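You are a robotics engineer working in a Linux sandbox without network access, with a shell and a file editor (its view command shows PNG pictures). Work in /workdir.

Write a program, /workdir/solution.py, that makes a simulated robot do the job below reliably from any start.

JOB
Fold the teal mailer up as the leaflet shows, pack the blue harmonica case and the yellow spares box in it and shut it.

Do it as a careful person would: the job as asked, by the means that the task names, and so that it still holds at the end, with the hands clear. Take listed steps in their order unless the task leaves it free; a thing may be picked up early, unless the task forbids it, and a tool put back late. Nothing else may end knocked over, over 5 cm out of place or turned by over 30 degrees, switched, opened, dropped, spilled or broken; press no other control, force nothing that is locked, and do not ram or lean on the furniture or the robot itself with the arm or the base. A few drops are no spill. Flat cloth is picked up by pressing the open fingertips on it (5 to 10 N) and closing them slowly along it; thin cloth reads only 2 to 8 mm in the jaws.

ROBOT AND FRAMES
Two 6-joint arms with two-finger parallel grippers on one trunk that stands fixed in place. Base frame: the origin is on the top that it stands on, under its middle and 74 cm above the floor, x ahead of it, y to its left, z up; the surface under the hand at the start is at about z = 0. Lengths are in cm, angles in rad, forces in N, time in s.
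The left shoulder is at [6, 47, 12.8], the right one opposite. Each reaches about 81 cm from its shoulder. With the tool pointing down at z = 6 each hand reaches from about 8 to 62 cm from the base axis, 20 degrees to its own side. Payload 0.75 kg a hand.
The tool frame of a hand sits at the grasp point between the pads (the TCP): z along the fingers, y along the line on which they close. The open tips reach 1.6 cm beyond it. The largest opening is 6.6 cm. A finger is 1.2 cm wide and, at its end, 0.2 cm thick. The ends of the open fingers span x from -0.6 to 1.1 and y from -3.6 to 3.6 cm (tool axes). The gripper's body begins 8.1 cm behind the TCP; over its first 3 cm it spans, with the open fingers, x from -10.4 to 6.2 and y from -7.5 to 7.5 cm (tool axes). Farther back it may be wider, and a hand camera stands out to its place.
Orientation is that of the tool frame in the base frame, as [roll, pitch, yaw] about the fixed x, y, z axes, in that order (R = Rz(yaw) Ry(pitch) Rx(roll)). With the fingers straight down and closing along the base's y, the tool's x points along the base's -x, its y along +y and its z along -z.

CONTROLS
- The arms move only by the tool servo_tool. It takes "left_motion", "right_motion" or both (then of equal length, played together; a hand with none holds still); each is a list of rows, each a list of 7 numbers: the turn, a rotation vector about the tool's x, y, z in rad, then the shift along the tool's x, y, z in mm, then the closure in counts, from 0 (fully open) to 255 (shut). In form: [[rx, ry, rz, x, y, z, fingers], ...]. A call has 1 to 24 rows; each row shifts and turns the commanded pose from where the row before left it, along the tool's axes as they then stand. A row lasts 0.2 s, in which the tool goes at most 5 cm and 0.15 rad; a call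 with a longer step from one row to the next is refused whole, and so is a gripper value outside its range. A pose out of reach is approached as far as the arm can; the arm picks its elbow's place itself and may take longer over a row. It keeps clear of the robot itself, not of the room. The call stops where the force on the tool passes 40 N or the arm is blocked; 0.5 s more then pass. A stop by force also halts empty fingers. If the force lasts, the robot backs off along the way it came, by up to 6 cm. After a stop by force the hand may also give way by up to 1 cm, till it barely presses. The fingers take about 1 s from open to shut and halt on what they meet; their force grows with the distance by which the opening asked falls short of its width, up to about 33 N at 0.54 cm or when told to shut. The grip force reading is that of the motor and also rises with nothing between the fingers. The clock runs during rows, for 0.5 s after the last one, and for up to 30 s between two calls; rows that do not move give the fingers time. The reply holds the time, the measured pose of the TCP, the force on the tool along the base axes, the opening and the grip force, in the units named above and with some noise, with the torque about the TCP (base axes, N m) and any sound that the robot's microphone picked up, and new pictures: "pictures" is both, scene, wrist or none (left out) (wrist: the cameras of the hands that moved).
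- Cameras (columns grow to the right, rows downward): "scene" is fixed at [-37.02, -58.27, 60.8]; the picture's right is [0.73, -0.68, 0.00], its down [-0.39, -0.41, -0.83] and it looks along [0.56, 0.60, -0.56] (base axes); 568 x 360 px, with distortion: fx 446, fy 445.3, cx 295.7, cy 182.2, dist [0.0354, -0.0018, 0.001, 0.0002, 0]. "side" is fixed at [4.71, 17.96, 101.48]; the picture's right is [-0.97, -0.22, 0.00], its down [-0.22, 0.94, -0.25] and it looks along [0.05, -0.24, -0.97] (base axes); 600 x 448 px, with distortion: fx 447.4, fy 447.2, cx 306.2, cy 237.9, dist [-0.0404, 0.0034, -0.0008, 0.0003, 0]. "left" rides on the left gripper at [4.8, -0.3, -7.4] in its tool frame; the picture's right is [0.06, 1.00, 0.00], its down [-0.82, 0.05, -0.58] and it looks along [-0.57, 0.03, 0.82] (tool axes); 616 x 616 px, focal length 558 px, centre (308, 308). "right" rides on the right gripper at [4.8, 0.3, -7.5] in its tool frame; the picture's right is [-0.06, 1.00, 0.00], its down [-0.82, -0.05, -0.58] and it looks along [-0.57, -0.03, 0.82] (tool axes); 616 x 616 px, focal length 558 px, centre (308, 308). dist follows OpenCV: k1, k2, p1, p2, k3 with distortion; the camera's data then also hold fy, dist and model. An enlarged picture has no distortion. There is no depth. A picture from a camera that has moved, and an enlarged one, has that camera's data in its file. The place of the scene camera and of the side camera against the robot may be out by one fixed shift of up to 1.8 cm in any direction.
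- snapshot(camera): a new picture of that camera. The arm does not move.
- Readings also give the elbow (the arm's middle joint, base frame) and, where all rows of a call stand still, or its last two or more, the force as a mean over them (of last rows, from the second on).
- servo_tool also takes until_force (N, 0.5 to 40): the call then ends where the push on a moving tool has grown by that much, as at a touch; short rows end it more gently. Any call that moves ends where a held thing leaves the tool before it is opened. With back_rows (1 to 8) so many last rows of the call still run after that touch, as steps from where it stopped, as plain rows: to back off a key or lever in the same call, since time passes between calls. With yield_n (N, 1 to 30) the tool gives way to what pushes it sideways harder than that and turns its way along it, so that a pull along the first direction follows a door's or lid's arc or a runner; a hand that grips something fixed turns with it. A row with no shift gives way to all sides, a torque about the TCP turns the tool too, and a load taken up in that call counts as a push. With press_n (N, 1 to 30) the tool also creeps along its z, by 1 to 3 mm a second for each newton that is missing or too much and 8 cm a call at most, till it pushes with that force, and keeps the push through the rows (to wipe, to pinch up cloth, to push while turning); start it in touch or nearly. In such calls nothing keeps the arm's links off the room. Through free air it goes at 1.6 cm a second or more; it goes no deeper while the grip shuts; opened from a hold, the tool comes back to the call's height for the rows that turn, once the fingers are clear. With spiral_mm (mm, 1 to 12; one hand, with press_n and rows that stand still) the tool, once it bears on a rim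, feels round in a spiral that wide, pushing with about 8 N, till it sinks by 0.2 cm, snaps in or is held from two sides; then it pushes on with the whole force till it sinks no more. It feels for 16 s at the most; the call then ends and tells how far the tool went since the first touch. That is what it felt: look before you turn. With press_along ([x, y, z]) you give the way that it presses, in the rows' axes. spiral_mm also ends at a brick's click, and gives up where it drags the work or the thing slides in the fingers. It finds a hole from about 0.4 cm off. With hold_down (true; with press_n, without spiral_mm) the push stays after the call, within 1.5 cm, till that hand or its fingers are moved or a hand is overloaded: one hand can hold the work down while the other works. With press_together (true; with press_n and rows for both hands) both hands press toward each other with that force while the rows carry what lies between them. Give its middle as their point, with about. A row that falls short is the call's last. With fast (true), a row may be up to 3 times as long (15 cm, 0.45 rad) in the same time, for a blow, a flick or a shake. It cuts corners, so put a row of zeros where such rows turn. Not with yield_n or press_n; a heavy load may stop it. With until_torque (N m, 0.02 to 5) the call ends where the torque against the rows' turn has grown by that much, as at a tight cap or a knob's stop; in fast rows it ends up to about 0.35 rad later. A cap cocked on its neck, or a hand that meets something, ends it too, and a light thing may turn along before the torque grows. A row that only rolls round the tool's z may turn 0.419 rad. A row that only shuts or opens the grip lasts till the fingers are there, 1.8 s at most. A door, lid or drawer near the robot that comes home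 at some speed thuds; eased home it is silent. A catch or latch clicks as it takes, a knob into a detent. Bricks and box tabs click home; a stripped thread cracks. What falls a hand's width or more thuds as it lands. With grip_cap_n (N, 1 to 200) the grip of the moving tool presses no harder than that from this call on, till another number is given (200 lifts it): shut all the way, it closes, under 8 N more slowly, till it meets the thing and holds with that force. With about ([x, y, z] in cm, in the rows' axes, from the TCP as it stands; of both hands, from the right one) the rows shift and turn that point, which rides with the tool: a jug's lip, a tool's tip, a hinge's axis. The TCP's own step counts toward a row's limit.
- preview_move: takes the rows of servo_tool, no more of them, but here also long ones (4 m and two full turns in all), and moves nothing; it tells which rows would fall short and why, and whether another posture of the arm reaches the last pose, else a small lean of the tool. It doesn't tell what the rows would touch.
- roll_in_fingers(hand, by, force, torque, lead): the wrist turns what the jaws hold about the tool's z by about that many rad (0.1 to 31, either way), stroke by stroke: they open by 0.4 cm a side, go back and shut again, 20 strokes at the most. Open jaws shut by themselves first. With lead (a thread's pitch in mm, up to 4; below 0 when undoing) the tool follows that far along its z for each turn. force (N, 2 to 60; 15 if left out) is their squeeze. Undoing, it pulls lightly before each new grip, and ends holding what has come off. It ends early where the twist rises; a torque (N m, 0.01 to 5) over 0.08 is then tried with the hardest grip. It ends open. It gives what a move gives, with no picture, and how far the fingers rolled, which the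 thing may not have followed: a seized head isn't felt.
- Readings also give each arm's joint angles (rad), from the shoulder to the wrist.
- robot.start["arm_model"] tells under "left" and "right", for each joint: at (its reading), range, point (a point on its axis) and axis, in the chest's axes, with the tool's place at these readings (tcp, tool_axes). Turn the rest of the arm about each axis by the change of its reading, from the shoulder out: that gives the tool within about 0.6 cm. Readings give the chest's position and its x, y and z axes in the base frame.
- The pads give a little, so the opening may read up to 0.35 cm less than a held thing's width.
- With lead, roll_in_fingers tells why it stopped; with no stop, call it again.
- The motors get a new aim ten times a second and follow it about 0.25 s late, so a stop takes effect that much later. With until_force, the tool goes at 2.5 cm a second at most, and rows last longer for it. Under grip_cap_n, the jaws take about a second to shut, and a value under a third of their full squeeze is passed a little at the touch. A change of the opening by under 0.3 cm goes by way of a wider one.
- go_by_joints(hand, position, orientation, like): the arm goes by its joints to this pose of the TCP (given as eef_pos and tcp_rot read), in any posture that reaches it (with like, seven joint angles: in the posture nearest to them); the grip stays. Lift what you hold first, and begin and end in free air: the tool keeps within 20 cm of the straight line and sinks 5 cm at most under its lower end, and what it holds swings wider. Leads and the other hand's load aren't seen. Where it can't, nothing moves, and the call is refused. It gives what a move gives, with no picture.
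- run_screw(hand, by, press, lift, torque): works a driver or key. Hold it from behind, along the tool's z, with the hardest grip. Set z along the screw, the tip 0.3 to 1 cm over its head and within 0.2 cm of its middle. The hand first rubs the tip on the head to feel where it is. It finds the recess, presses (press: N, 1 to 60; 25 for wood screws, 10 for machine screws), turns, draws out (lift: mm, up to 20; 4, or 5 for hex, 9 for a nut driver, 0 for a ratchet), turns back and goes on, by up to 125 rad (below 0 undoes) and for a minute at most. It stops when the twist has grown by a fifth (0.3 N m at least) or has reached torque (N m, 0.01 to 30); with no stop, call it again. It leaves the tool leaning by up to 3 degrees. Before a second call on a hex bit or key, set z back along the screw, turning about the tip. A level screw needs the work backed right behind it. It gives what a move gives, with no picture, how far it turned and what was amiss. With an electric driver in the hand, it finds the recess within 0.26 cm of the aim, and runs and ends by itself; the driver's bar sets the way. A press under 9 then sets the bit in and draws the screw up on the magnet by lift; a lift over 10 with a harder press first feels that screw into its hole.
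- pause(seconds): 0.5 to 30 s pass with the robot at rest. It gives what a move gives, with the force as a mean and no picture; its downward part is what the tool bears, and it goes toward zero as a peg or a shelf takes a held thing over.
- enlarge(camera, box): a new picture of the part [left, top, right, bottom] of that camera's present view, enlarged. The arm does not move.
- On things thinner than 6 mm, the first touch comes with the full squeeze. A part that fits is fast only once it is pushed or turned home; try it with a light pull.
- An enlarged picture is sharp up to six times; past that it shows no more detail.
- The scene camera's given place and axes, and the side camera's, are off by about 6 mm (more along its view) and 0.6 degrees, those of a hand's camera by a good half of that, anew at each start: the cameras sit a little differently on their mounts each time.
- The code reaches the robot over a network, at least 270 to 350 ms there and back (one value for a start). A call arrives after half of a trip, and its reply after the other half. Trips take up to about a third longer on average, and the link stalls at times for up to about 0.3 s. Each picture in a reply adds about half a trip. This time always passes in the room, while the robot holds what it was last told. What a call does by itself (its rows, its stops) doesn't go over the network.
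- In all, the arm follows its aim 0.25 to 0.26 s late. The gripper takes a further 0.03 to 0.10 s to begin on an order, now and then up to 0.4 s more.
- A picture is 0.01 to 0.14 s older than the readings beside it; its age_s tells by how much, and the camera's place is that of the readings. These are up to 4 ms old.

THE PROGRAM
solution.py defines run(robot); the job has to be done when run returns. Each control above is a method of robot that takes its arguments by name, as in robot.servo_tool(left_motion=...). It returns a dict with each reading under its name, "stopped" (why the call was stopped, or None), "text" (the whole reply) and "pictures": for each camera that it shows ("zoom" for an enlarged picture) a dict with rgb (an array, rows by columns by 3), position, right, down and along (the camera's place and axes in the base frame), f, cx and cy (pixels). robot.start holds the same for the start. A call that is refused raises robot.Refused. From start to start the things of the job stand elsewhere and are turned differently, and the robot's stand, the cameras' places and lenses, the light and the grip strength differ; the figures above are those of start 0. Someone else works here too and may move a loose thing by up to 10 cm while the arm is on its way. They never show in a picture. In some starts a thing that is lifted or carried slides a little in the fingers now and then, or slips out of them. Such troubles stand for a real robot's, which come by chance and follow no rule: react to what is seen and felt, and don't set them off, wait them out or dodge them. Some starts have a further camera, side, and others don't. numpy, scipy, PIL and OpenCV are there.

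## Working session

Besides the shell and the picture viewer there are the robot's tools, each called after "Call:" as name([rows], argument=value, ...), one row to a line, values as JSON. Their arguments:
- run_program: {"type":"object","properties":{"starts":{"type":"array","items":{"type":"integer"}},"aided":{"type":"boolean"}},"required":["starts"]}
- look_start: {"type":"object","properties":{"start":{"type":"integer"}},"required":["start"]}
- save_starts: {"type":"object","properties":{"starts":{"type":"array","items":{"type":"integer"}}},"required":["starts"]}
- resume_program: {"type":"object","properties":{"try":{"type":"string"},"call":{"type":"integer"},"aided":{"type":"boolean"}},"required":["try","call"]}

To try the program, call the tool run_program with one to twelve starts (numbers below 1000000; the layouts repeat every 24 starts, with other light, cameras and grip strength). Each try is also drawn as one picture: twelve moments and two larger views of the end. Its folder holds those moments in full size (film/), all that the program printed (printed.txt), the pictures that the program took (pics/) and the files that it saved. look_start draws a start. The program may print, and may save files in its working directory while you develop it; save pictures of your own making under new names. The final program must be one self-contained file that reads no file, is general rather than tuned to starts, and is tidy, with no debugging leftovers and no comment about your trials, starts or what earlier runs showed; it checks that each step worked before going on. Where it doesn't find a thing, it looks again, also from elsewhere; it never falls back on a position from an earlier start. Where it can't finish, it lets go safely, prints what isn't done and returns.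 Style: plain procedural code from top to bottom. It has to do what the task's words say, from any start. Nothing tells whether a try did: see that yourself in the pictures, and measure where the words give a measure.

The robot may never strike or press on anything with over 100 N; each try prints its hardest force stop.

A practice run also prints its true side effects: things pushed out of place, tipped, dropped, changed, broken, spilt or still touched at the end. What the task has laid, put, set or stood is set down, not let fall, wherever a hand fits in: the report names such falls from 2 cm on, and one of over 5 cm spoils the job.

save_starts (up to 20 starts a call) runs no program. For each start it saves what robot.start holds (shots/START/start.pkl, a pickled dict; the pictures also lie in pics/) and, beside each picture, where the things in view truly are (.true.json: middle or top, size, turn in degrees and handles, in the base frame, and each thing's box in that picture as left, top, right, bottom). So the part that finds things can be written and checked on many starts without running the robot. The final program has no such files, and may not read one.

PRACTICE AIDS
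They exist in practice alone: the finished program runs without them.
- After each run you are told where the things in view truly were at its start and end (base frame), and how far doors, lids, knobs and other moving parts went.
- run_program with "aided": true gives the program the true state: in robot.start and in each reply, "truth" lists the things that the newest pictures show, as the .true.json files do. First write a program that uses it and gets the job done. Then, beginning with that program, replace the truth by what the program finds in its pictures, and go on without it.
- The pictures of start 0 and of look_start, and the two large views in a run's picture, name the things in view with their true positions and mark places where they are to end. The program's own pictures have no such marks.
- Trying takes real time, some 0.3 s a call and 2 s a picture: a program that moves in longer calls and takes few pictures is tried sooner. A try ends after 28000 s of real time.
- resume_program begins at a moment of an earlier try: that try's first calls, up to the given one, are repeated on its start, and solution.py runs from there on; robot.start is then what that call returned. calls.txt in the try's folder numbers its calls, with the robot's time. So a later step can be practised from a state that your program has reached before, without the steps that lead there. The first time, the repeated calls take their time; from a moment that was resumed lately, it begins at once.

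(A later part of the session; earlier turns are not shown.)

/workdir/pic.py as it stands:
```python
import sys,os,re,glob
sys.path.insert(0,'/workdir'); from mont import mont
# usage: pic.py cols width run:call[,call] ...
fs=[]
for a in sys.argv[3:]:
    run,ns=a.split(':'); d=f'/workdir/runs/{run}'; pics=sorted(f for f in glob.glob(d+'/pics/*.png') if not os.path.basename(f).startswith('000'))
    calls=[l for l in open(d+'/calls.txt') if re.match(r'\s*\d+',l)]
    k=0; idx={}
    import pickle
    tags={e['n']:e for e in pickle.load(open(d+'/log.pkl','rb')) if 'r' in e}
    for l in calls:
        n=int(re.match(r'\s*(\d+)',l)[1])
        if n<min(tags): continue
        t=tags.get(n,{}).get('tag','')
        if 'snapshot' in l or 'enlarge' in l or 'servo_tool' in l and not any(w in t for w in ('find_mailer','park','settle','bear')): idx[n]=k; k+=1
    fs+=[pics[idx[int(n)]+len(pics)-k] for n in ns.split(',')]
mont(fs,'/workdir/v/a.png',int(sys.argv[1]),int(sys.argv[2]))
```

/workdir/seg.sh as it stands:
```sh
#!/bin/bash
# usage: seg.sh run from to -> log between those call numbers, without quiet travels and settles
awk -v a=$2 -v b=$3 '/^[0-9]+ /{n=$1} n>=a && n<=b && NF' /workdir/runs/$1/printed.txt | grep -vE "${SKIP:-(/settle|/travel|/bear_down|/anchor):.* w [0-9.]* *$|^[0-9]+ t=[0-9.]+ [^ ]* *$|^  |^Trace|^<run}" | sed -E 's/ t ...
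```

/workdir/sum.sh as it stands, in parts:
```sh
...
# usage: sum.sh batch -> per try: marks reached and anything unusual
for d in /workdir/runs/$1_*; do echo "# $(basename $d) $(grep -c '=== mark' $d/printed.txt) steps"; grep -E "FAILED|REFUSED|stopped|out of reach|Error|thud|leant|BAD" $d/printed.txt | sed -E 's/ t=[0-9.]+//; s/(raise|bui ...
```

```bash
cd /workdir && ./seg.sh 059_start78 66 232
```

```text
68 pin:827 | l 9.1 8.4 0.6 e 1 -1 1 F 2 -3 19 w 0.00 
69 slide:833 | l 7.5 8.5 0.7 e 13 3 2 F 12 -11 5 w 0.00 | r 9.9 -8.5 0.3 e -6 -1 -2 F -14 -12 14 w 0.00 >> place:8.9 -16.5 -6.0 
SEE49 slide:835 [9.3 -16.5 -5.5] d 0.4 1.3 -7.4 err 0.5 0.0 -0.5 fit 104 110
73 square_up:897 | l 7.6 8.3 1.8 e 1 1 -7 F 0 2 -10 w 0.00 | r 9.7 -8.8 2.5 e -0 -2 -0 F 0 -2 -12 w 0.00 >> place:8.5 -16.8 -4.0 
75 pin:827 | r 8.9 -8.7 0.3 e -1 -2 -2 F 1 -4 11 w 0.00 
79 pin:827 | l 9.1 8.5 0.6 e 1 -0 1 F 2 -5 14 w 0.00 
81 slide:833 | l 9.1 8.5 0.7 e 13 3 2 F 13 -16 10 w 0.00 | r 9.0 -8.7 0.3 e -6 -0 -2 F -13 -5 12 w 0.00 
SEE59 slide:835 [9.1 -16.9 -2.8] d 0.1 0.8 -3.6 err 0.5 0.1 0.2 fit 108 116
85 square_up:897 | l 8.4 8.5 1.7 e 0 2 -8 F 0 2 -10 w 0.00 | r 9.4 -8.7 2.5 e -1 0 0 F -1 0 -12 w 0.00 >> place:8.4 -17.2 -1.0 
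=== mark square_up at call 85
88 pin:827 | r 9.6 -5.0 0.5 e 1 -0 -0 F 2 -8 24 w 6.54 
SEE65 raise_back_wall:911 [8.9 -17.1 -1.2] d -0.2 -0.2 1.6 err 0.5 0.0 -0.2 fit 203 209
93 pry:853 | l 9.0 12.6 1.6 e -0 0 -0 F 2 -4 6 w 6.60 
94 pry:855 | l 9.0 12.0 0.6 e -0 3 -1 F -5 20 3 w 6.60 
95 pry:856 | l 9.0 12.6 0.4 e -0 2 -1 F 2 -7 7 w 5.16 
96 pry:860 | l 9.0 11.0 4.6 e 0 2 2 F -4 22 6 w 4.32 >> LBE:53 
97 pry:861 | l 9.0 10.5 4.9 e -0 0 -2 F -6 23 -2 w 6.60 >> LBE:24 
98 pick_up_flap:868 | l 9.1 13.9 2.8 e 1 1 0 F -0 3 4 w 6.60 
99 pick_up_flap:871 | l 9.0 10.5 3.2 e 0 0 -1 F -5 16 3 w 3.51 >> LBE:49 
100 pick_up_flap:872 | l 9.0 11.7 2.6 e -0 1 2 F 10 -12 0 w 0.18 >> LBE:55 
103 raise_back_wall:916 | l 5.4 11.8 4.1 e 1 -2 1 F 3 -17 -1 w 0.18 >> B:61 LBE:45 
104 raise_back_wall:919 | l 7.1 12.6 3.6 e 0 -2 4 F -12 11 6 w 0.21 | r -9.0 -19.6 13.0 e -1 -1 -0 F 2 3 -9 w 6.57 >> LBE:17 place:23.1 -15.6 -14.0 
105 raise_back_wall:921 | l 3.5 11.6 3.9 e 2 -2 6 F 3 -7 8 w 0.21 >> B:141 L:6 LBE:-40 RBE:-6 place:22.5 -17.5 -11.0 
SEE80 raise_back_wall:923 [22.9 -17.3 -10.6] d -1.6 0.1 -5.6 err 0.4 0.1 0.4 fit 166 178 B=146/142 L=0/6 LBE=-41/-40 RBE=0/-11
109 travel:478 | r 1.1 -4.2 5.5 e -0 -2 -3 F -8 -8 0 w 0.00 >> RBE:-12 
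110 raise_back_wall:928 | r 1.1 -3.4 3.5 e 7 6 9 F 5 -6 27 w 0.00 >> B:146 L:2 RBE:-18 
112 raise_back_wall:930 | r 1.1 -4.0 6.7 e -1 -0 -2 F -1 1 -11 w 0.00 >> RBE:-26 
113 travel:478 | r 1.5 -17.8 2.5 e 5 -5 10 F 3 -2 7 w 0.00 right hand out of reach, approached as far as the arm can: row 9 (row 9: the arm would meet the robot's body; short by 1.0 cm and 0.0 rad)
115 pin:827 | r 1.6 -17.8 2.3 e 6 -5 18 F -2 -2 6 w 0.00 right hand out of reach, approached as far as the arm can: row 1 (row 1: the arm would meet the robot's body; short by 0.6 cm and 0.017 rad)
119 bear_down:346 | r 1.7 -18.0 2.0 e 1 -2 -3 F -2 -1 6 w 0.00 right hand out of reach, approached as far as the arm can: row 1 (row 1: the arm would meet the robot's body; short by 0.4 cm and 0.017 r
123 raise_back_wall:935 | l 5.0 12.1 3.7 e -1 0 -3 F -11 16 0 w 0.24 >> B:116 LBE:-19 RBE:-12 place:19.4 -14.2 -31.0 
124 raise_back_wall:936 | l 6.0 12.4 3.5 e 0 -0 -3 F -3 3 4 w 0.27 >> B:104 LBE:-1 place:20.3 -13.8 -32.0 
125 raise_back_wall:938 | l 7.5 16.3 6.2 e 1 -1 -5 F 12 -14 -5 w 4.05 >> B:87 
SEE98 raise_back_wall:940 [20.5 -13.7 -31.0] d -2.4 3.7 -20.3 err 0.4 0.0 0.0 fit 168 184 B=86/87 L=2/nan LBE=-2/-2 RBE=-11/-12
=== mark raise_back_wall at call 128
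130 pin:827 | l 0.0 13.3 0.7 e 0 -2 2 F -8 9 18 w 6.60 
132 slide:833 | l 0.7 8.7 0.7 e 1 -0 2 F 3 1 12 w 6.60 | r 26.7 -12.9 0.4 e -3 -5 -16 F -18 -1 3 w 0.00 >> B:82 place:21.5 -16.1 -19.0 
SEE104 slide:835 [22.0 -16.0 -18.6] d -3.5 4.0 -18.6 err 0.5 0.1 0.4 fit 152 173
139 pry:853 | r -10.2 8.8 1.7 e 1 2 1 F -1 3 8 w 6.57 
141 pry:855 | r -10.1 8.5 0.5 e -5 -1 -1 F -5 12 4 w 6.51 
142 pry:856 | r -10.6 8.6 0.4 e -5 -0 -1 F -6 -18 6 w 4.74 
143 pry:860 | r -8.6 8.6 5.7 e -8 0 -3 F -4 2 -9 w 1.86 >> F:51 place:22.4 -16.4 -18.0 
144 pry:861 | r -7.5 8.6 6.5 e -1 0 -3 F -1 0 -7 w 6.60 >> F:22 
SEE114 raise_front_wall:969 [22.9 -16.3 -17.7] d 0.9 -0.3 0.9 err 0.4 0.1 0.3 fit 122 135 F=23/22 B=82/82 L=-0/1
150 pin:827 | l 1.0 15.9 0.7 e -0 -1 2 F -7 9 16 w 6.60 
152 travel:478 | r -12.6 5.1 5.3 e 16 -29 38 F 1 -14 3 w 0.00 right hand out of reach, approached as far as the arm can: row 11 (row 11: the arm would meet the robot's body; short by 1.1 cm and 0.0 ra
155 travel:478 | r -12.7 5.2 5.1 e 15 -28 36 F 2 -11 3 w 0.00 right hand out of reach, approached as far as the arm can: row 1 (row 1: the arm would meet the robot's body; short by 2.7 cm and 0.0 rad)
158 raise_front_wall:963 | r -12.7 5.2 5.1 e 8 -28 44 F 3 -10 3 w 0.00 right hand out of reach, approached as far as the arm can: row 1 (row 1: the arm would meet the robot's body; short by 1.4 cm and
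160 raise_front_wall:965 | r -12.8 5.2 5.0 e -122 -28 17 F 1 -7 4 w 0.00 right hand out of reach, approached as far as the arm can: row 1 (row 1: the arm would meet the robot's body; short by 1.4 cm a
162 raise_front_wall:965 | r 0.1 7.3 1.9 e 7 -7 -15 F -1 4 6 w 0.00 
164 raise_front_wall:967 | r -8.5 8.0 5.2 e -0 -0 -5 F 1 -15 1 w 0.00 
SEE132 raise_front_wall:969 [23.0 -16.5 -17.7] d 0.1 -0.1 -0.1 err 0.5 0.0 0.3 fit 135 154 F=22/22 B=82/82 L=0/0 LFE=-12/-1 RFE=-12/0
170 pin:827 | l 1.3 15.6 0.7 e 3 -3 2 F 2 0 13 w 6.60 
172 travel:478 | r -12.8 5.1 4.9 e 15 -29 35 F 2 -14 2 w 0.00 right hand out of reach, approached as far as the arm can: row 9 (row 9: the arm would meet the robot's body; short by 1.1 cm and 0.0 rad)
175 travel:478 | r -12.8 5.1 4.7 e 14 -29 33 F 2 -9 4 w 0.00 right hand out of reach, approached as far as the arm can: row 1 (row 1: the arm would meet the robot's body; short by 2.7 cm and 0.0 rad)
178 raise_front_wall:963 | r -12.9 5.1 4.7 e 6 -29 40 F 1 -8 3 w 0.00 right hand out of reach, approached as far as the arm can: row 1 (row 1: the arm would meet the robot's body; short by 1.5 cm and 
180 raise_front_wall:965 | r -12.9 5.1 4.7 e -123 -29 13 F 1 -6 2 w 0.00 right hand out of reach, approached as far as the arm can: row 1 (row 1: the arm would meet the robot's body; short by 1.4 cm a
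182 raise_front_wall:965 | r 0.1 7.3 1.8 e 7 -7 -16 F -1 5 6 w 0.00 
184 raise_front_wall:967 | r -8.5 7.9 5.2 e 0 -1 -5 F 3 -15 0 w 0.00 
SEE150 raise_front_wall:969 [23.0 -16.4 -17.6] d -0.0 0.0 0.1 err 0.5 0.1 0.4 fit 142 160 F=22/22 B=82/82 L=-0/0 LFE=-12/-1 RFE=-12/0
191 pin:827 | l 1.0 15.9 0.7 e 0 -1 2 F 0 1 16 w 6.60 
193 travel:478 | r -13.1 4.7 3.9 e 11 -33 24 F 1 -13 3 w 0.00 right hand out of reach, approached as far as the arm can: row 12 (row 12: the arm would meet the robot's body; short by 0.9 cm and 0.0 ra
196 travel:478 | r -13.3 4.8 3.8 e 10 -32 23 F 3 -11 2 w 0.00 right hand out of reach, approached as far as the arm can: row 1 (row 1: the arm would meet the robot's body; short by 2.3 cm and 0.0 rad)
199 raise_front_wall:963 | r -13.3 4.8 3.6 e 2 -32 29 F 2 -12 4 w 0.00 right hand out of reach, approached as far as the arm can: row 1 (row 1: the arm would meet the robot's body; short by 1.3 cm and
201 raise_front_wall:965 | r -13.3 4.8 3.6 e -127 -32 2 F 3 -13 2 w 0.00 right hand out of reach, approached as far as the arm can: row 1 (row 1: the arm would meet the robot's body; short by 1.5 cm a
203 raise_front_wall:965 | r 0.0 7.3 1.9 e 6 -7 -15 F -1 -2 4 w 0.00 
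205 raise_front_wall:967 | r -8.6 7.9 5.1 e -1 -1 -6 F 2 -16 0 w 0.00 
SEE169 raise_front_wall:969 [23.0 -16.5 -17.7] d 0.0 -0.1 -0.1 err 0.4 0.1 0.3 fit 135 152 F=22/22 B=82/82 L=-0/0 LFE=-12/-1 RFE=-12/0
213 pin:827 | l 1.1 15.8 0.7 e 1 -2 2 F -4 8 18 w 6.60 >> place:22.6 -16.7 -17.0 
215 travel:478 | r -13.1 4.7 3.8 e 12 -33 24 F 1 -13 2 w 0.00 right hand out of reach, approached as far as the arm can: row 12 (row 12: the arm would meet the robot's body; short by 0.9 cm and 0.0 ra
218 travel:478 | r -13.2 4.8 3.5 e 11 -32 21 F 3 -14 3 w 0.00 right hand out of reach, approached as far as the arm can: row 1 (row 1: the arm would meet the robot's body; short by 2.1 cm and 0.0 rad)
221 raise_front_wall:963 | r -13.3 4.9 3.5 e 2 -31 28 F 3 -11 4 w 0.00 right hand out of reach, approached as far as the arm can: row 1 (row 1: the arm would meet the robot's body; short by 1.3 cm and
223 raise_front_wall:965 | r -13.3 4.9 3.5 e -127 -31 1 F 3 -11 2 w 0.00 right hand out of reach, approached as far as the arm can: row 1 (row 1: the arm would meet the robot's body; short by 1.4 cm a
225 raise_front_wall:965 | r -0.1 7.5 1.9 e 5 -5 -16 F -0 2 5 w 0.00 
227 raise_front_wall:967 | r -8.5 8.0 5.2 e -1 0 -6 F 2 -15 1 w 0.00 
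SEE189 raise_front_wall:969 [23.2 -16.7 -17.1] d 0.1 -0.2 0.6 err 0.5 0.1 -0.1 fit 134 154 F=21/21 B=81/81 L=0/0 LFE=-12/-1 RFE=-12/0
```

```bash
cd /workdir && ./seg.sh 059_start78 232 275; grep -hE "SEE.* raise_back_wall:(923|940)" runs/059_*/printed.txt runs/05[5-8]_*/printed.txt | cut -c1-120 | sort -k2,2 | head -70
```

```text
234 pin:827 | l 1.1 15.9 0.7 e 1 -1 2 F 4 1 18 w 6.60 
236 travel:478 | r -14.4 5.0 2.8 e -1 -30 14 F 3 -14 4 w 0.00 right hand out of reach, approached as far as the arm can: row 11 (row 11: the arm would meet the robot's body; short by 3.5 cm and 0.017 
239 travel:478 | r -14.5 5.0 2.8 e -2 -30 14 F 2 -12 2 w 0.00 right hand out of reach, approached as far as the arm can: row 1 (row 1: the arm would meet the robot's body; short by 3.7 cm and 0.017 ra
242 raise_front_wall:963 | r -14.5 5.0 2.7 e -10 -30 19 F 2 -12 4 w 0.00 >> place:22.8 -17.0 -17.0 right hand out of reach, approached as far as the arm can: row 1 (row 1: the arm would meet the robot
244 raise_front_wall:965 | r -14.6 5.1 2.6 e -140 -29 -8 F 1 -7 4 w 0.00 right hand out of reach, approached as far as the arm can: row 1 (row 1: the arm would meet the robot's body; short by 1.2 cm a
246 raise_front_wall:965 | r -0.6 7.9 2.6 e 0 -1 -8 F -4 8 14 w 0.00 >> F:136 place:26.4 -16.8 -11.0 
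248 raise_front_wall:967 | r -8.6 8.0 5.3 e -1 -0 -5 F 1 -15 1 w 0.00 >> F:81 
SEE208 raise_front_wall:969 [27.0 -16.7 -11.2] d 3.8 -0.0 5.9 err 0.6 0.1 -0.2 fit 118 146 F=81/81 B=81/79 L=-2/0 LFE=-12/-1 RFE=-12/-1
=== mark raise_front_wall at call 251
254 build_left_wall:1123 | r -5.6 -5.4 4.7 e 0 1 -1 F -2 1 6 w 3.51 
255 build_left_wall:1125 | r -5.6 -5.4 4.7 e 0 1 1 F 0 -3 22 w 0.18 >> F:91 
258 slide:833 | r -8.2 -7.4 4.8 e 1 1 2 F 8 11 -4 w 0.18 >> B:78 place:22.8 -17.1 -1.0 
SEE217 slide:835 [23.2 -17.1 -0.3] d 0.2 -0.1 -0.3 err 0.5 -0.0 -0.3 fit 146 232 TILT(1, 0.2) RFE=-12/-1
SEE219 fold_ears:997 [23.1 -17.1 0.1] d -0.1 0.0 0.4 err 0.5 0.1 0.1 fit 199 254 F=91/89 B=78/78 L=-0/nan LBE=-1/-2 LFE=-2/-1 RFE=-12/-1
267 fold_ears:1004 | l 3.6 7.1 4.0 e -5 2 -1 F -4 20 1 w 0.00 >> B:72 LBE:138 place:22.5 -17.3 -1.0 
268 fold_ears:1004 | l 3.8 6.8 3.9 e -3 -1 -2 F -4 22 1 w 0.00 >> LBE:142 
270 fold_ears:1006 | l 3.1 12.3 3.0 e -1 -1 -4 F 7 -16 -6 w 0.00 >> LBE:82 
272 fold_ears:1004 | l -3.1 6.9 3.5 e 1 0 -1 F -3 15 6 w 0.00 >> LFE:141 
274 fold_ears:1006 | l -2.5 12.2 2.4 e -1 -2 -3 F 8 -15 -8 w 0.00 >> LFE:81 
SEE230 fold_ears:997 [22.9 -17.2 -0.0] d -0.2 -0.1 -0.1 err 0.4 0.1 -0.0 fit 200 265 TILT(1, 0.2) F=89/89 B=72/71 L=-3/nan LBE=83/82 LFE=76/81 RFE=-12/-1
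SEE54 raise_back_wall:923 [26.0 -18.3 -1.4] d 1.5 -0.9 3.6 err 0.5 -0.1 0.6 fit 118 148 B=145/146 LBE=-42/-44 RBE=0/-21
SEE56 raise_back_wall:923 [25.6 -18.3 0.6] d 1.1 -0.9 5.6 err 0.9 -0.3 -0.4 fit 112 146 TILT(1, 0.2) B=146/147 LBE=-44/-
SEE60 raise_back_wall:923 [23.2 -17.8 -10.1] d -1.3 -0.4 -5.1 err -0.1 -0.2 -1.1 fit 86 137 TILT(1, 0.3) B=144/143 LBE=-
SEE60 raise_back_wall:923 [24.5 -17.7 -6.0] d 0.0 -0.3 -1.0 err 0.9 -0.2 1.0 fit 104 140 B=143/144 LBE=-37/-42 RBE=0/-16
SEE61 raise_back_wall:923 [23.6 -17.7 -7.8] d -0.9 -0.3 -2.8 err -0.0 -0.1 1.2 fit 109 143 B=142/143 LBE=-37/-41 RBE=0/-
SEE65 raise_back_wall:923 [24.2 -17.6 -7.0] d -0.3 -0.2 -2.0 err 0.5 0.0 -0.0 fit 130 150 B=143/142 LBE=-43/-42 RBE=0/-1
SEE65 raise_back_wall:923 [25.2 -17.9 -2.9] d 0.7 -0.5 2.1 err 0.2 0.2 1.1 fit 70 96 B=144/145 LBE=-43/-43 RBE=0/-18
SEE74 raise_back_wall:923 [23.9 -17.5 -8.8] d -0.6 -0.1 -3.8 err 0.2 0.2 0.2 fit 128 145 B=143/141 LBE=-40/-39 RBE=0/-10
SEE80 raise_back_wall:923 [22.9 -17.3 -10.6] d -1.6 0.1 -5.6 err 0.4 0.1 0.4 fit 166 178 B=146/142 L=0/6 LBE=-41/-40 RBE
SEE87 raise_back_wall:923 [25.1 -18.3 -2.2] d 0.6 -0.9 2.8 err 0.7 -0.4 0.8 fit 89 145 B=144/146 LBE=-40/-43 RBE=0/-19
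SEE88 raise_back_wall:923 [24.4 -17.7 -5.4] d -0.1 -0.3 -0.4 err 0.1 0.1 1.6 fit 120 138 B=145/144 LBE=-41/-42 RBE=0/-17
SEE90 raise_back_wall:923 [24.1 -17.7 -6.8] d -0.4 -0.3 -1.8 err -0.0 -0.3 0.2 fit 138 190 B=142/143 LBE=-39/-41 RBE=0/-
SEE100 raise_back_wall:940 [23.7 -17.4 -8.1] d -0.4 0.2 -1.3 err -0.1 -0.2 -0.1 fit 136 197 B=88/87 L=-2/nan LBE=-11/-12
SEE64 raise_back_wall:940 [25.2 -18.0 -4.3] d -0.8 0.3 -2.9 err -0.0 0.0 -0.3 fit 148 214 B=87/89 L=1/nan LBE=-10/-12 RB
SEE68 raise_back_wall:940 [25.2 -17.9 -1.4] d -0.5 0.4 -1.9 err 1.0 -0.1 -0.4 fit 184 222 B=87/nan L=4/nan LBE=-19/-15 R
SEE70 raise_back_wall:940 [23.2 -17.6 -10.2] d 0.0 0.3 -0.0 err -0.1 -0.3 -0.2 fit 150 190 B=86/87 L=1/nan LBE=-10/-10 R
SEE72 raise_back_wall:940 [24.1 -17.4 -8.0] d -0.4 0.3 -2.0 err 0.8 -0.2 0.0 fit 150 223 B=87/87 L=-1/nan LBE=-10/-12 RB
SEE75 raise_back_wall:940 [23.9 -17.4 -7.0] d -0.2 0.2 -0.0 err 0.4 0.1 -0.0 fit 154 187 B=87/87 L=1/nan LBE=-12/-13 RBE
SEE75 raise_back_wall:940 [24.5 -17.7 -5.1] d -0.7 0.3 -2.3 err -0.1 0.2 -0.1 fit 147 184 B=87/88 L=1/nan LBE=-9/-11 RBE
SEE76 raise_back_wall:940 [23.2 -17.5 -9.8] d -0.4 0.2 -2.0 err -0.3 0.0 -0.8 fit 173 223 B=86/86 L=-0/nan LBE=-6/-12 RB
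SEE84 raise_back_wall:940 [23.5 -17.3 -9.4] d -0.5 0.2 -0.6 err 0.2 0.2 0.6 fit 156 189 B=87/87 L=1/nan LBE=-9/-10 RBE=-
SEE97 raise_back_wall:940 [24.4 -17.9 -4.8] d -0.7 0.4 -2.6 err 0.3 -0.2 -0.8 fit 184 232 B=88/88 L=-1/nan LBE=-12/-12 R
SEE98 raise_back_wall:940 [20.5 -13.7 -31.0] d -2.4 3.7 -20.3 err 0.4 0.0 0.0 fit 168 184 B=86/87 L=2/nan LBE=-2/-2 RBE=
SEE98 raise_back_wall:940 [24.0 -17.5 -7.5] d -0.4 0.3 -2.1 err -0.1 0.2 0.5 fit 150 204 B=88/87 L=-2/nan LBE=-11/-11 RB
```

```bash
cd /workdir && python3 pic.py 3 560 059_start78:104,110,115,125,132,152 && ls runs | tail -50 | tr '\n' ' '
```

```text
046_start2 046_start22 046_start6 046_start9 047_start24 047_start25 047_start27 047_start28 047_start29 047_start30 047_start32 047_start37 047_start43 047_start45 047_start46 047_start47 048_start30 049_start30 050_start30 051_start26 051_start31 051_start33 051_start34 051_start35 051_start39 051_start40 051_start42 051_start44 051_start49 051_start56 051_start67 052_start33 053_start33 054_start33 055_start33 056_start42 057_start19 058_start67 059_start72 059_start75 059_start76 059_start77 059_start78 059_start81 059_start84 059_start85 059_start87 059_start92 059_start93 059_start94 
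```

View /workdir/v/a.png

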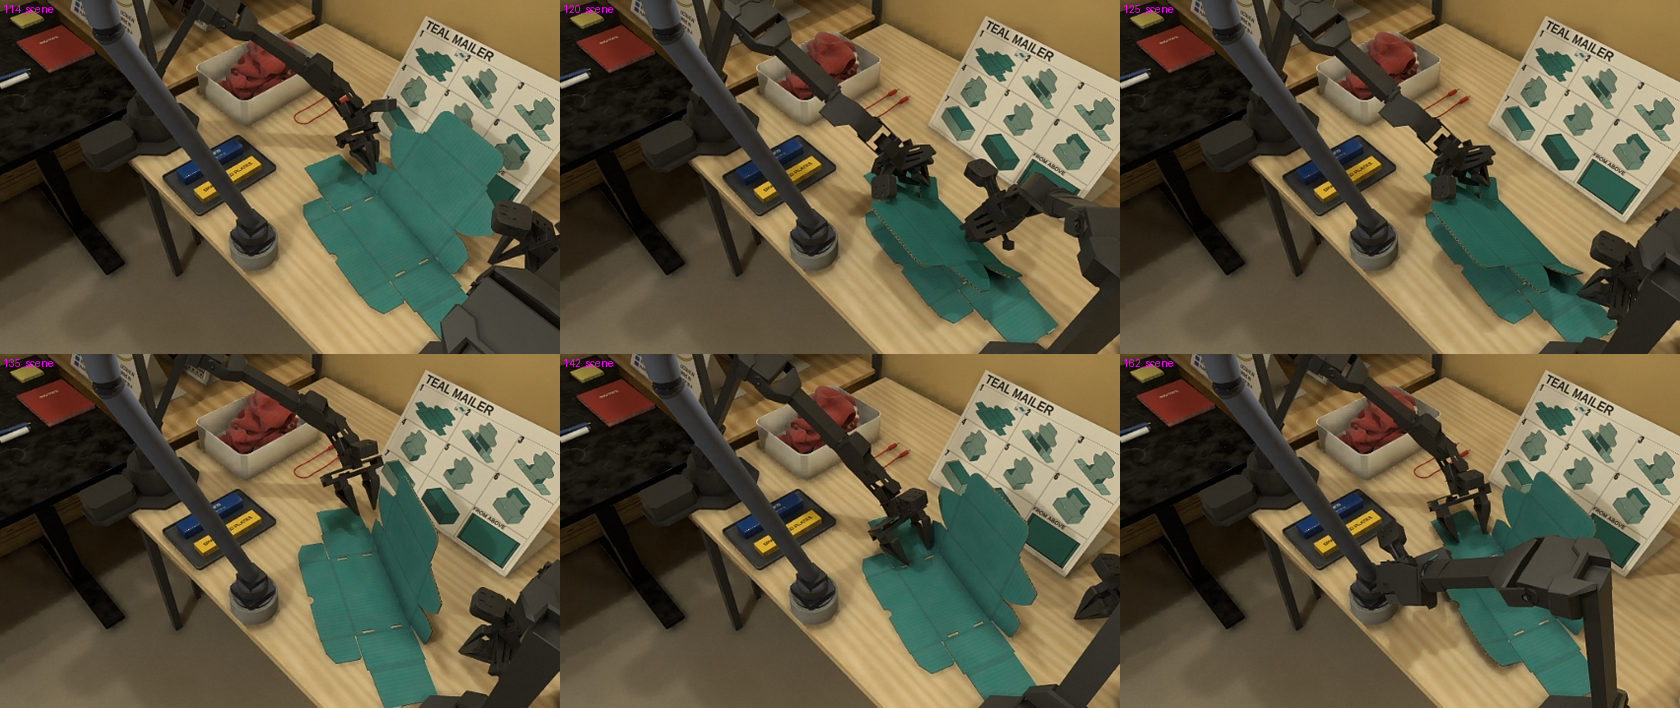

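```bash
cd /workdir && for r in runs/059_*; do echo "$(basename $r) clicks: $(grep -i click $r/printed.txt | awk '{printf "%s:%s ", $1, $3}' | sed -E 's/[a-z_]+\///g')"; done; python3 - <<'E'
import re,glob,numpy as np
for d in sorted(glob.glob('runs/059_*')):
    E=[];big=[]
    for l in open(d+'/printed.txt'):
        m=re.match(r'SEE\d+ (\S+) .*\] d (\S+) (\S+) (\S+) err (\S+) (\S+) (\S+) fit (\d+) (\d+)',l)
        if m:
            v=np.array(m.groups()[1:],float);E.append(v)
            if np.any(np.abs(v[3:6])>(1.2,1.0,2.5)): big.append(l[:130].strip())
    E=np.array(E)
    print(d[-7:],'mean',E[:,3:6].mean(0).round(1),'sd',E[:,3:6].std(0).round(2),'min ratio',(E[:,6]/E[:,7]).min().round(2),'min fit',E[:,6].min())
    for b in big[:3]: print('    ',b)
E
```

```text
059_start72 clicks: 191:roll_side:1100 260:roll_side:1100 
059_start75 clicks: 184:roll_side:1100 251:roll_side:1100 
059_start76 clicks: 187:roll_side:1100 257:roll_side:1100 
059_start77 clicks: 204:roll_side:1100 272:roll_side:1100 
059_start78 clicks: 305:roll_side:1100 375:roll_side:1100 
059_start81 clicks: 
059_start84 clicks: 185:roll_side:1100 256:roll_side:1100 
059_start85 clicks: 179:roll_side:1100 252:roll_side:1100 
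059_start87 clicks: 176:roll_side:1100 248:roll_side:1100 
059_start92 clicks: 220:roll_side:1100 292:roll_side:1100 
059_start93 clicks: 214:roll_side:1100 283:roll_side:1100 
059_start94 clicks: 216:roll_side:1100 284:roll_side:1100 
start72 mean [0.4 0.1 0. ] sd [0.07 0.11 0.36] min ratio 0.57 min fit 86.0
start75 mean [ 0.7 -0.1  0.3] sd [0.12 0.14 0.59] min ratio 0.52 min fit 49.0
start76 mean [-0.  -0.2 -0.7] sd [0.12 0.08 0.41] min ratio 0.56 min fit 76.0
start77 mean [0.1 0.2 0.5] sd [0.09 0.08 0.48] min ratio 0.56 min fit 75.0
start78 mean [0.5 0.1 0. ] sd [0.09 0.1  0.43] min ratio 0.58 min fit 92.0
start81 mean [-0.3  0.1 -0.1] sd [0.09 0.07 0.47] min ratio 0.76 min fit 109.0
start84 mean [ 0.   0.2 -0.3] sd [0.1  0.12 0.41] min ratio 0.54 min fit 70.0
start85 mean [ 1.  -0.1  0.1] sd [0.09 0.09 0.41] min ratio 0.57 min fit 84.0
start87 mean [ 0.1  0.  -0.1] sd [0.09 0.08 0.33] min ratio 0.57 min fit 94.0
start92 mean [-0.  -0.2 -0.4] sd [0.07 0.09 0.4 ] min ratio 0.55 min fit 77.0
start93 mean [ 0.5 -0.3 -0.2] sd [0.14 0.16 0.4 ] min ratio 0.47 min fit 68.0
start94 mean [-0.2  0.2  0.3] sd [0.09 0.14 0.54] min ratio 0.61 min fit 78.0
```

```bash
cd /workdir && cat dry.py; grep -E "roll_side|roll_over" runs/059_start77/printed.txt | sed -E 's/ t=[0-9.]+//' | cut -c1-190 | head -16; grep -oE "LT:[0-9]+|LI:[0-9]+|LO:[0-9]+" runs/059_start77/printed.txt | tr '\n' ' '
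```

```text
"""dry run of solution.py with an ideal robot: reach and clearances for each call"""
import sys,pickle,json,glob,numpy as np
from scipy.spatial import cKDTree
G={}; exec(open('/workdir/solution.py').read(),G); globals().update({k:v for k,v in G.items() if not k.startswith('__')})
def grid(x,y,s,d=1.1):
    ax=[np.linspace(a,b,max(2,int((b-a)/d)+1)) for a,b in (x,y,s)]
    P=np.stack(np.meshgrid(*ax,indexing='ij'),-1); m=np.ones(P.shape[:3],bool); m[1:-1,1:-1,1:-1]=False
    return P[m]*[1,1,-1]
PARTS={'rail':grid((-2.3,2.3),(-7.5,7.5),(9.2,11.3)),'cam':grid((4.1,6.2),(-1.5,1.5),(8.7,10.5)),'block':np.vstack([grid((-11.7,-6.5),(-2.2,2.2),(11.2,15.3)),grid((-6.5,-2),(-2.2,2.2),(11.5,13))]),'body':grid((-4,2.5),(-3.5,3.5),(11.3,23),1.6)}
def cloud(h,q,w):
    tip,R,pts,_=forward(h,q)
    out={k:tip+v@R.T for k,v in PARTS.items()}
    F=[]
    for s in (3,4,5,6,7,8):
        x0,x1=np.interp(s,[0,6.7,9],[-.2,-2.6,-2.3]),np.interp(s,[0,6.7,9],[.85,2.8,2.3]); y=np.interp(s,[0,4,5.5,7],[.15,1.85,2.4,2.6])
        F+=[[x,g*(w/2+yy),-s] for g in (1,-1) for x in (x0,0,x1) for yy in (0.1*s,y)]
    out['finger']=tip+np.array(F)@R.T
    d=unit(pts[3]-pts[2]); a=unit(np.cross(d,[0.01,0,1])); b=np.cross(d,a)
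    out['fore']=np.array([pts[2]+d*t+3.3*(a*np.cos(k)+b*np.sin(k)) for t in np.arange(0,31,2.) for k in np.arange(0,6.2,.785)])
    return out
def panel_gap(P):
    B,o=box_frame(); P=(P-o)@B; best=(9,'')
    for n,(R,t) in panel_frames(BOX['folds']).items():
        L=(P-t)@R; poly=np.array(PANELS[n][3],np.float32); lo,hi=poly.min(0)-2,poly.max(0)+2
        for p in L[(np.abs(L[:,2])<2)&(L[:,:2]>lo).all(1)&(L[:,:2]<hi).all(1)]:
            d=np.hypot(max(0,-cv2.pointPolygonTest(poly,(float(p[0]),float(p[1])),True)),p[2])
            best=min(best,(d,n))
    return best
class Dry:
    class Refused(Exception): pass
    def __init__(s,n):
        s.start=pickle.load(open(f'/workdir/shots/{n}/start.pkl','rb')); s.t=0
        s.start['truth']=[t for f in glob.glob(f'/workdir/shots/{n}/pics/*.true.json') for t in (lambda d:d if isinstance(d,list) else d.get('things',d.get('truth')))(json.load(open(f)))]
    def reply(s):
        r=dict(clock=round(s.t,1),stopped=None,text='',pictures={})
        for h in HANDS:
            q=ARM[h]['q']; p,R=forward(h,q)[:2]
            r.update({h+'_eef_pos':p-TIP*R[:,2],h+'_tcp_rot':Rotation.from_matrix(R).as_euler('xyz'),h+'_joint angles':np.insert(q,2,0),h+'_ft_force':[0,0,24*np.any(ARM[h]['aim'][3])],h+'_width':ARM[h]['aim'][2] or (3.9 if 'pry' in DEV['tag'] or 'goods' in DEV['tag'] else 0.84),h+'_grip_force':0})
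        return r
    def servo_tool(s,**kw):
        n=max(len(v) for v in ROWS.values()); s.t+=0.2*len(kw.get('left_motion') or kw['right_motion'])+0.9; W={}; keep=BOX['folds']
        def low(k,v,lim,what=''):
            if v<lim and (k not in W or v<W[k][0]): W[k]=(v,f'{what}@{i+1}/{n}')
        for i in range(n):
            C={}
            for h in HANDS:
                if ROWS[h]: BOX['folds']=dict(BOX['folds'],**FF.get(tuple(np.round(ROWS[h][i][1][0],4)),{}))
            for h in HANDS:
                q,aim,dq=ROWS[h][i] if ROWS[h] else (ARM[h]['q'],ARM[h]['aim'],0)
                C[h]=cloud(h,q,aim[2])
                if not ROWS[h]: continue
                m=np.minimum(q-LOW,HIGH-q); low(h[0]+' limit',m.min(),0.1,f'q{m.argmin()+1}'); low(h[0]+' q5',abs(q[4]),0.25); low(h[0]+' -jump',-dq,-0.4)
                low(h[0]+' -reach',-np.linalg.norm(forward(h,q)[0]-aim[0]),-0.01)
                low(h[0]+' -elbow',-q[2],-2.55); low(h[0]+' shelves',51.7-forward(h,q)[2][2,1],2.5)
                for k,P in C[h].items():
                    if k!='finger': low(h[0]+' table',P[:,2].min(),1.2,k)
                    low(h[0]+' mast',(np.hypot(P[:,0]+0.27*np.maximum(P[:,2]-8,0),P[:,1])-np.where(P[:,2]<9,5,2.2)).min(),3,k)
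                    if k!='fore': low(h[0]+' base',(np.hypot(P[:,0]-6,np.abs(P[:,1])-47)-np.where(P[:,2]<3,10.5,7)).min(),3,k)
                    Q=P[(P[:,2]<28)&(P[:,1]<18)&(P[:,1]>-44)]
                    if len(Q): low(h[0]+' leaflet',(40+0.55*Q[:,2]-Q[:,0]).min(),1.5,k)
                    Q=P[(P[:,1]>11)&(P[:,0]<30)]
                    if len(Q) and k!='finger': low(h[0]+' goods',Q[:,2].min()-3.2,1.2,k)
                    d,nm=panel_gap(P)
                    if k!='finger': low(h[0]+' card',d,0.9,k+'-'+nm)
            T=cKDTree(np.vstack(list(C['right'].values())))
            for k,P in C['left'].items(): low('arms',T.query(P)[0].min(),3,k)
        print(f"t={s.t:.0f} {DEV['tag']} "+' '.join(f"{h[0]}q{np.degrees(ARM[h]['q']).round().astype(int)}".replace('  ',' ').replace('  ',' ') for h in HANDS if ROWS[h] and VERB),'; '.join(f'{k} {v:.2f} {w}' for k,(v,w) in W.items())) if W or VERB else 0
        for h in HANDS: ROWS[h].clear()
        return s.reply()
    def go_by_joints(s,**kw):
        ROWS[kw['hand']].clear(); return s.reply()
    def __getattr__(s,name): return lambda **kw:s.reply()
ROWS={h:[] for h in HANDS}; VERB='-v' in sys.argv
def nr(h,aim,f=G['command_for']):
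    q0=ARM[h]['q']; r=f(h,aim); ROWS[h].append((ARM[h]['q'],aim,np.abs(ARM[h]['q']-q0).max())); return r
G['command_for']=nr; G['RESUME']=None; DEV.update(dry=True,quiet=True)
BOX={'folds':{}}; FF={}; V=vec; RECENT=[{}]
def _pf(folds,f=G['panel_frames']):
    if folds and 'place' not in folds: RECENT[0]=folds
    return f(folds)
def _aim(*a,f=G['aim_at'],**k):
    r=f(*a,**k)
    if RECENT[0] and 'push' in sys._getframe(1).f_code.co_name+'push'*(sys._getframe(1).f_code.co_name=='<lambda>'): RECENT[0]={n:max(x,KNOWN[n]) for n,x in RECENT[0].items()}
    FF[tuple(np.round(r[0],4))]=RECENT[0]; RECENT[0]={}; return r
def _look(robot,*f): BOX['folds']={}; LAST['views']=[]; return True
def _blank(views): t=TR['teal mailer']; KNOWN['place']=vec(*t['centre'][:2],t['yaw']+90); return True
def _goods(name,views,guesses): return guesses[0],50
def _search(robot,name):
    travel(robot,'left',aim_camera('left',vec(9,22,0),lean(60,105,-45),33)); return vec(*TR[name]['centre'][:2],TR[name]['yaw'])
TR={}
G.update(panel_frames=_pf,aim_at=_aim,look=_look,search_blank=_blank,calibrate=lambda v:print('views',len(v)) or True,take_view=lambda *a:0,fit_goods=_goods,search_goods=_search)
def dry_run(n,only=None):
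    d=Dry(n); TR.update({t['name']:t for t in d.start['truth']}); G['UNTIL']=only; run(d)
wake(Dry(0))
def clear(h,a,fingers=False):
    q=inverse(h,*a[:2]); C=cloud(h,q,a[2]); P=np.vstack([v for k,v in C.items() if k!='finger']); T=np.vstack([v for k,v in C.items() if k not in('finger','fore')])
    Q=P[(P[:,1]>11)&(P[:,0]<30)]; L=P[(P[:,2]<28)&(P[:,1]<18)&(P[:,1]>-44)]
    return dict(table=P[:,2].min(),goods=Q[:,2].min()-3.2 if len(Q) else 9,mast=(np.hypot(P[:,0]+0.27*np.maximum(P[:,2]-8,0),P[:,1])-np.where(P[:,2]<9,5,2.2)).min()-1.5,
      base=(np.hypot(T[:,0]-6,np.abs(T[:,1])-47)-np.where(T[:,2]<3,10.5,7)).min()-1.5,leaf=(40+0.55*L[:,2]-L[:,0]).min() if len(L) else 9,card=panel_gap(T)[0],
      q5=(abs(q[4])-0.1)*10,lim=np.minimum(q-LOW,HIGH-q).min()*10,elbow=(2.8-q[2])*10,reach=9-100*np.linalg.norm(forward(h,q)[0]-a[0]))
def worst(*ds): return min((round(float(v),1),k) for d in ds for k,v in d.items())

def clear_at(h,a):
    keep=BOX['folds']; BOX['folds']=FF.get(tuple(np.round(a[0],4)),keep); d=clear(h,a); BOX['folds']=keep; return d
def show(h,aims,other=None):
    for a in aims:
        d=clear_at(h,a)
        if other is not None: d['arms']=apart(h,a,other)
        print('  ',np.degrees(inverse(h,*a[:2])).round().astype(int),*[f'{k} {v:.1f}' for k,v in d.items() if v<2.5])
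def apart(h,a,b):
    return cKDTree(np.vstack(list(cloud(h,inverse(h,*a[:2]),a[2]).values()))).query(np.vstack(list(cloud(OTHER[h],inverse(OTHER[h],*b[:2]),b[2]).values())))[0].min()
def _sdf():
    out={}
    for n,p in PANELS.items():
        poly=np.array(p[3]); lo=poly.min(0)-4; sz=((poly.max(0)+4-lo)*10).astype(int)
        m=np.ones(sz[::-1],np.uint8); cv2.fillPoly(m,[np.round((poly-lo)*10).astype(np.int32)],0); out[n]=(lo,cv2.distanceTransform(m,cv2.DIST_L2,5)/10)
    return out
SDF=_sdf(); _PF={}
def panel_gap(P):
    B,o=box_frame(); P=(P-o)@B; best=(4,''); key=tuple(float(BOX['folds'].get(n,KNOWN[n])) for n in PANELS)
    if key not in _PF: _PF[key]=panel_frames(BOX['folds'])
    for n,(R,t) in _PF[key].items():
        L=(P-t)@R; L=L[np.abs(L[:,2])<4]
        if not len(L): continue
        lo,D=SDF[n]; ij=np.clip(((L[:,:2]-lo)*10).astype(int),0,np.array(D.shape[::-1])-1)
        best=min(best,(float(np.hypot(D[ij[:,1],ij[:,0]],L[:,2]).min()),n))
    return best
def search(h,stages,azs,els,rolls,step=(31,16,31),cap=2.2):
    """stages: functions R -> clearance dict(s). Best bottleneck path over a grid of leans."""
    import itertools
    C=np.array(list(itertools.product(azs,els,rolls))); S=[]; Q=[]
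    for f in stages:
        r=[f(lean(*c)) for c in C]; S.append([worst(*x[0]) for x in r]); Q.append(np.array([inverse(h,*x[1][:2]) for x in r]))
    sc=np.array([[min(v,cap) for v,_ in s] for s in S]); cost=np.exp(-2*sc)*300
    D=np.abs(C[:,None]-C[None]); ok=(D<=step).all(2); tot=cost[0]; back=[]
    for k in range(1,len(stages)):
        dq=np.abs(Q[k-1][:,None]-Q[k][None]).max(2)
        M=tot[:,None]+np.where(ok&(dq<1.6),D.sum(2)/60,1e9); back.append(M.argmin(0)); tot=M.min(0)+cost[k]
    i=[int(tot.argmin())]
    for b in back[::-1]: i.insert(0,int(b[i[0]]))
    return [(tuple(int(x) for x in C[j]),S[k][j]) for k,j in enumerate(i)]
def best_hold(h,spots,work,w=0,z=0.35,n=5,azs=None,els=(50,60,70,80,90),rolls=range(-180,180,30)):
    T=cKDTree(np.vstack([hand_points(OTHER[h],inverse(OTHER[h],*a[:2]),a[2]) for a in work])); out=[]; keep=ARM[OTHER[h]].copy()
    ARM[OTHER[h]].update(q=np.array([-1.5,0,1,0,1,0]),aim=(0,0,0))
    C=[(uv,az,el,r) for uv in spots for az in (azs or SIDE[h]*np.arange(60,181,20)) for el in els for r in rolls]
    A=[aim_at(V(*uv,z),lean(az,el,r),w) for uv,az,el,r in C]; cl=clearances(h,A)
    for c,a,x in zip(C,A,cl):
        if x<-0.3: continue
        d=clear(h,a); d['arms']=T.query(hand_points(h,inverse(h,*a[:2]),w))[0].min()-1
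        P=hand_points(h,inverse(h,*a[:2]),w)[:48]; d['fing']=gaps_to_card(P[P[:,2]>z+2.5]).min()+0.7
        out.append((worst(d),c[0],int(c[1]),c[2],c[3]))
    print(*sorted(out)[::-1][:n],sep='\n'); ARM[OTHER[h]].update(keep)

def finger_cloud(a,s0=2.5):
    F=[]
    for s in np.arange(s0,9,0.8):
        x0,x1=np.interp(s,[0,6.7,9],[-.2,-2.6,-2.3]),np.interp(s,[0,6.7,9],[.85,2.8,2.3]); y=np.interp(s,[0,4,5.5,7],[.15,1.85,2.4,2.6])
        F+=[[x*(1 if yy==0 else 0.6),g*(a[2]/2+yy),-s] for g in (1,-1) for x in (x0,0,x1) for yy in (0,y)]
    return a[0]+np.array(F)@a[1].T
def full(h,a,folds,other=None,fing=0.9):
    keep=BOX['folds']; BOX['folds']=folds; d=clear(h,a)
    if fing is not None: d['fing']=panel_gap(finger_cloud(a))[0]+fing
    BOX['folds']=keep
    if other is not None: d['arms']=other.query(hand_points(h,inverse(h,*a[:2]),a[2])[::2],distance_upper_bound=8)[0].min()-1.5
    return d
def tree(h,a): return cKDTree(hand_points(h,inverse(h,*a[:2]),a[2]))
def tune(h,make,x0,places,other=None,iters=300,sig=12,seed=0,fing=0.9,wj=1.0):
    """make(x) -> list of (aim, folds); other() -> aim of the other hand."""
    rng=np.random.default_rng(seed); T={}
    def cost(x,show=False):
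        c=0
        for i,p in enumerate(places):
            KNOWN['place']=V(*p)
            if i not in T: T[i]=tree(OTHER[h],other()) if other else None
            A=make(x); Q=np.array([inverse(h,*a[:2]) for a,_ in A]); c+=wj*(np.abs(np.diff(Q,axis=0)).max(1)**2).sum()*len(A)/10 if len(A)>1 else 0
            D=[full(h,a,f,T[i],fing) for a,f in A]
            c+=np.mean([sum(30*np.exp(-2*max(v,-2))-min(v+2,0)*3000 for v in d.values()) for d in D])
            if show: print('  ',p,' '.join('%.1f%s'%worst(d) for d in D))
        if show: print('   q',*[np.degrees(q).round().astype(int) for q in Q[[0,len(Q)//2,-1]]])
        return c
    x=np.array(x0,float); c=cost(x)
    for k in range(iters):
        y=x+rng.normal(size=x.shape)*sig*(1-0.75*k/iters)*(rng.random(x.shape)<max(0.25,2/x.size))
        if x.ndim==2 and k%3==0: y=x+rng.normal(size=x.shape[1])*sig*(1-0.75*k/iters)*np.exp(-(np.arange(len(x))-rng.integers(len(x)))**2/2.)[:,None]
        d=cost(y)
        if d<c: x,c=y,d
    x=(np.round(x/5)*5 if cost(np.round(x/5)*5)<1.15*c else np.round(x)).astype(int); print(round(c,1),x.tolist()); cost(x,True); return x

if __name__=='__main__': dry_run(int(sys.argv[1]),(sys.argv[2:] or [0])[0])
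200 roll_over/travel:478 | l -0.7 24.7 4.1 e 6 -1 3 F -4 15 5 w 6.50 >> LO:11 LT:22 LI:24 
201 roll_side/roll_over:1087 | l -1.4 9.2 5.3 e -1 -3 4 F -4 16 3 w 6.59 >> B:84 LBE:89 LFE:89 LO:89 LT:66 LI:42 
202 roll_side/roll_over:1088 | l -1.5 8.4 2.9 e -2 -3 2 F -8 30 -1 w 3.90 >> LT:88 LI:59 
203 roll_side/roll_over:1089 | l -1.2 9.7 2.4 e 1 -3 11 F 6 -16 6 w 0.86 >> LT:70 LI:110 place:23.2 -17.2 -1.0 
204 build_left_wall/roll_side:1100 | l -1.3 9.7 2.2 e 0 -3 11 F 6 -19 15 w 0.86 >> LT:80 LI:101 heard: click, click
205 build_left_wall/roll_side:1102 | l -1.5 9.9 8.7 e -2 -1 -9 F -7 25 -8 w 4.99 
206 roll_side/travel:478 | l -2.3 9.4 9.2 e -3 -4 2 F -0 -2 5 w 0.00 
SEE165 build_left_wall/roll_side:1105 [23.4 -17.0 -0.8] d 0.2 -0.3 -0.5 err 0.2 0.2 0.2 fit 102 148 B=84/84 LO=90/90
210 build_left_wall/roll_side:1111 | l -2.1 9.6 8.3 e -1 -2 -2 F -8 26 -4 w 0.00 
211 roll_side/settle:336 | l -1.8 9.8 8.5 e 2 0 0 F 2 -8 1 w 0.00 
212 roll_side/settle:336 | l -2.1 9.7 8.0 e -1 -1 -5 F 10 -31 4 w 0.00 
213 roll_side/settle:336 | l -2.0 9.5 8.5 e -0 -3 -0 F 4 -16 -1 w 0.00 
214 build_left_wall/roll_side:1113 | l -2.0 9.5 7.8 e -0 -3 2 F 1 -0 12 w 0.00 
215 build_left_wall/roll_side:1114 | l -2.0 9.5 9.8 e -0 -3 3 F -4 15 -8 w 0.00 
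267 roll_over/travel:478 | r -0.1 -27.0 6.8 e 12 -21 29 F 1 -2 6 w 6.59 
268 roll_over/travel:478 | r -1.3 -24.9 4.2 e -0 -1 3 F 1 -1 7 w 6.59 >> RFE:82 
LO:8 LT:22 LI:23 LO:13 LT:15 LI:16 LO:0 LT:6 LI:7 LO:9 LT:14 LI:15 LO:70 LT:7 LI:7 LO:33 LO:28 LO:11 LT:22 LI:24 LO:89 LT:66 LI:42 LT:88 LI:59 LT:70 LI:110 LT:80 LI:101 
```

```bash
cd /workdir && python3 - <<'E'
import re,glob,numpy as np,collections
T=collections.defaultdict(list)
for d in sorted(glob.glob('runs/059_*')+glob.glob('runs/051_*')):
    for l in open(d+'/printed.txt'):
        m=re.match(r'SEE\d+ (\S+) .*\] d (\S+) (\S+) (\S+) err (\S+) (\S+) (\S+) fit (\d+) (\d+)',l)
        if m: T[d[5:8],m[1]].append(np.array(m.groups()[1:],float))
for k,v in T.items():
    if k[0]!='059': continue
    v=np.array(v); r=v[:,6]/v[:,7]
    print(f'{k[1]:45s} n {len(v):2d} ratio {r.min():.2f} {np.median(r):.2f} fit {v[:,6].min():.0f} maxd',np.abs(v[:,:3]).max(0))
print(sorted((round((np.array(v)[:,6]/np.array(v)[:,7]).min(),2),k[1]) for k,v in T.items() if k[0]=='051')[:6])
E
```

```text
find_mailer:813                               n 12 ratio 0.92 0.97 fit 911 maxd [1.2 2.5 3.1]
square_up/approach:728                        n 12 ratio 0.85 0.97 fit 170 maxd [0.  0.1 0.1]
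square_up/slide:835                           n 32 ratio 0.86 0.97 fit 78 maxd [ 2.5  2.3 17.8]
raise_back_wall:911                           n 12 ratio 0.73 0.94 fit 146 maxd [0.8 0.4 1.6]
raise_back_wall:923                           n 12 ratio 0.61 0.76 fit 70 maxd [1.6 0.9 5.6]
raise_back_wall:940                           n 12 ratio 0.67 0.79 fit 136 maxd [ 2.4  3.7 20.3]
raise_front_wall/slide:835                    n 12 ratio 0.73 0.89 fit 112 maxd [ 3.5  4.  18.6]
raise_front_wall:969                          n 32 ratio 0.72 0.88 fit 102 maxd [3.8 0.4 5.9]
build_left_wall/slide:835                     n 11 ratio 0.60 0.81 fit 146 maxd [0.7 0.3 1.3]
build_left_wall/fold_ears:997                 n 22 ratio 0.61 0.79 fit 148 maxd [0.3 0.2 0.6]
build_left_wall/lift_side:1031                n 11 ratio 0.68 0.76 fit 87 maxd [0.3 0.4 0.7]
build_left_wall/nudge_back_wall:1043          n 11 ratio 0.47 0.64 fit 68 maxd [0.5 0.5 1.4]
build_left_wall/roll_side:1105                n 11 ratio 0.58 0.71 fit 49 maxd [0.3 0.4 1.6]
build_right_wall:1143                         n 11 ratio 0.61 0.74 fit 100 maxd [0.2 0.2 0.8]
build_right_wall/slide:835                    n 33 ratio 0.59 0.73 fit 76 maxd [0.8 0.6 2. ]
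build_right_wall/fold_ears:997                n 22 ratio 0.63 0.75 fit 113 maxd [0.2 0.5 0.7]
build_right_wall/lift_side:1031               n 11 ratio 0.60 0.71 fit 78 maxd [0.4 0.8 1.3]
build_right_wall/roll_side:1105               n 11 ratio 0.63 0.67 fit 76 maxd [0.3 0.1 1.7]
pack_one/stow_goods:1268                      n 22 ratio 0.63 0.67 fit 119 maxd [0.1 0.1 0.5]
pack_one/stow_goods:1282                      n 22 ratio 0.56 0.65 fit 112 maxd [0.3 0.8 1.2]
hold_side_wall/approach:728                   n 22 ratio 0.59 0.66 fit 62 maxd [0.3 0.2 0.6]
crease_lid_flaps/slide:835                    n 11 ratio 0.64 0.74 fit 112 maxd [0.7 0.5 1.6]
crease_lid_flaps/crease:1352                  n 33 ratio 0.52 0.63 fit 54 maxd [0.7 0.5 1.9]
lead_wings_in/approach:728                    n 11 ratio 0.56 0.62 fit 106 maxd [0.1 0.3 1. ]
lead_wings_in:1398                            n 11 ratio 0.56 0.58 fit 90 maxd [1.1 0.3 1.2]
press_lid_home/approach:728                   n 11 ratio 0.54 0.62 fit 90 maxd [0.2 0.3 1. ]
shut_lid:1437                                 n 11 ratio 0.56 0.63 fit 176 maxd [0.7 0.3 1.3]
[(np.float64(0.54), 'shut_lid/approach:718'), (np.float64(0.55), 'build_right_wall/slide:821'), (np.float64(0.55), 'lead_wings_in:1355'), (np.float64(0.56), 'crease_lid_flaps/crease:1314'), (np.float64(0.56), 'shut_lid:1386'), (np.float64(0.58), 'build_right_wall/fold_ears:983')]
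```

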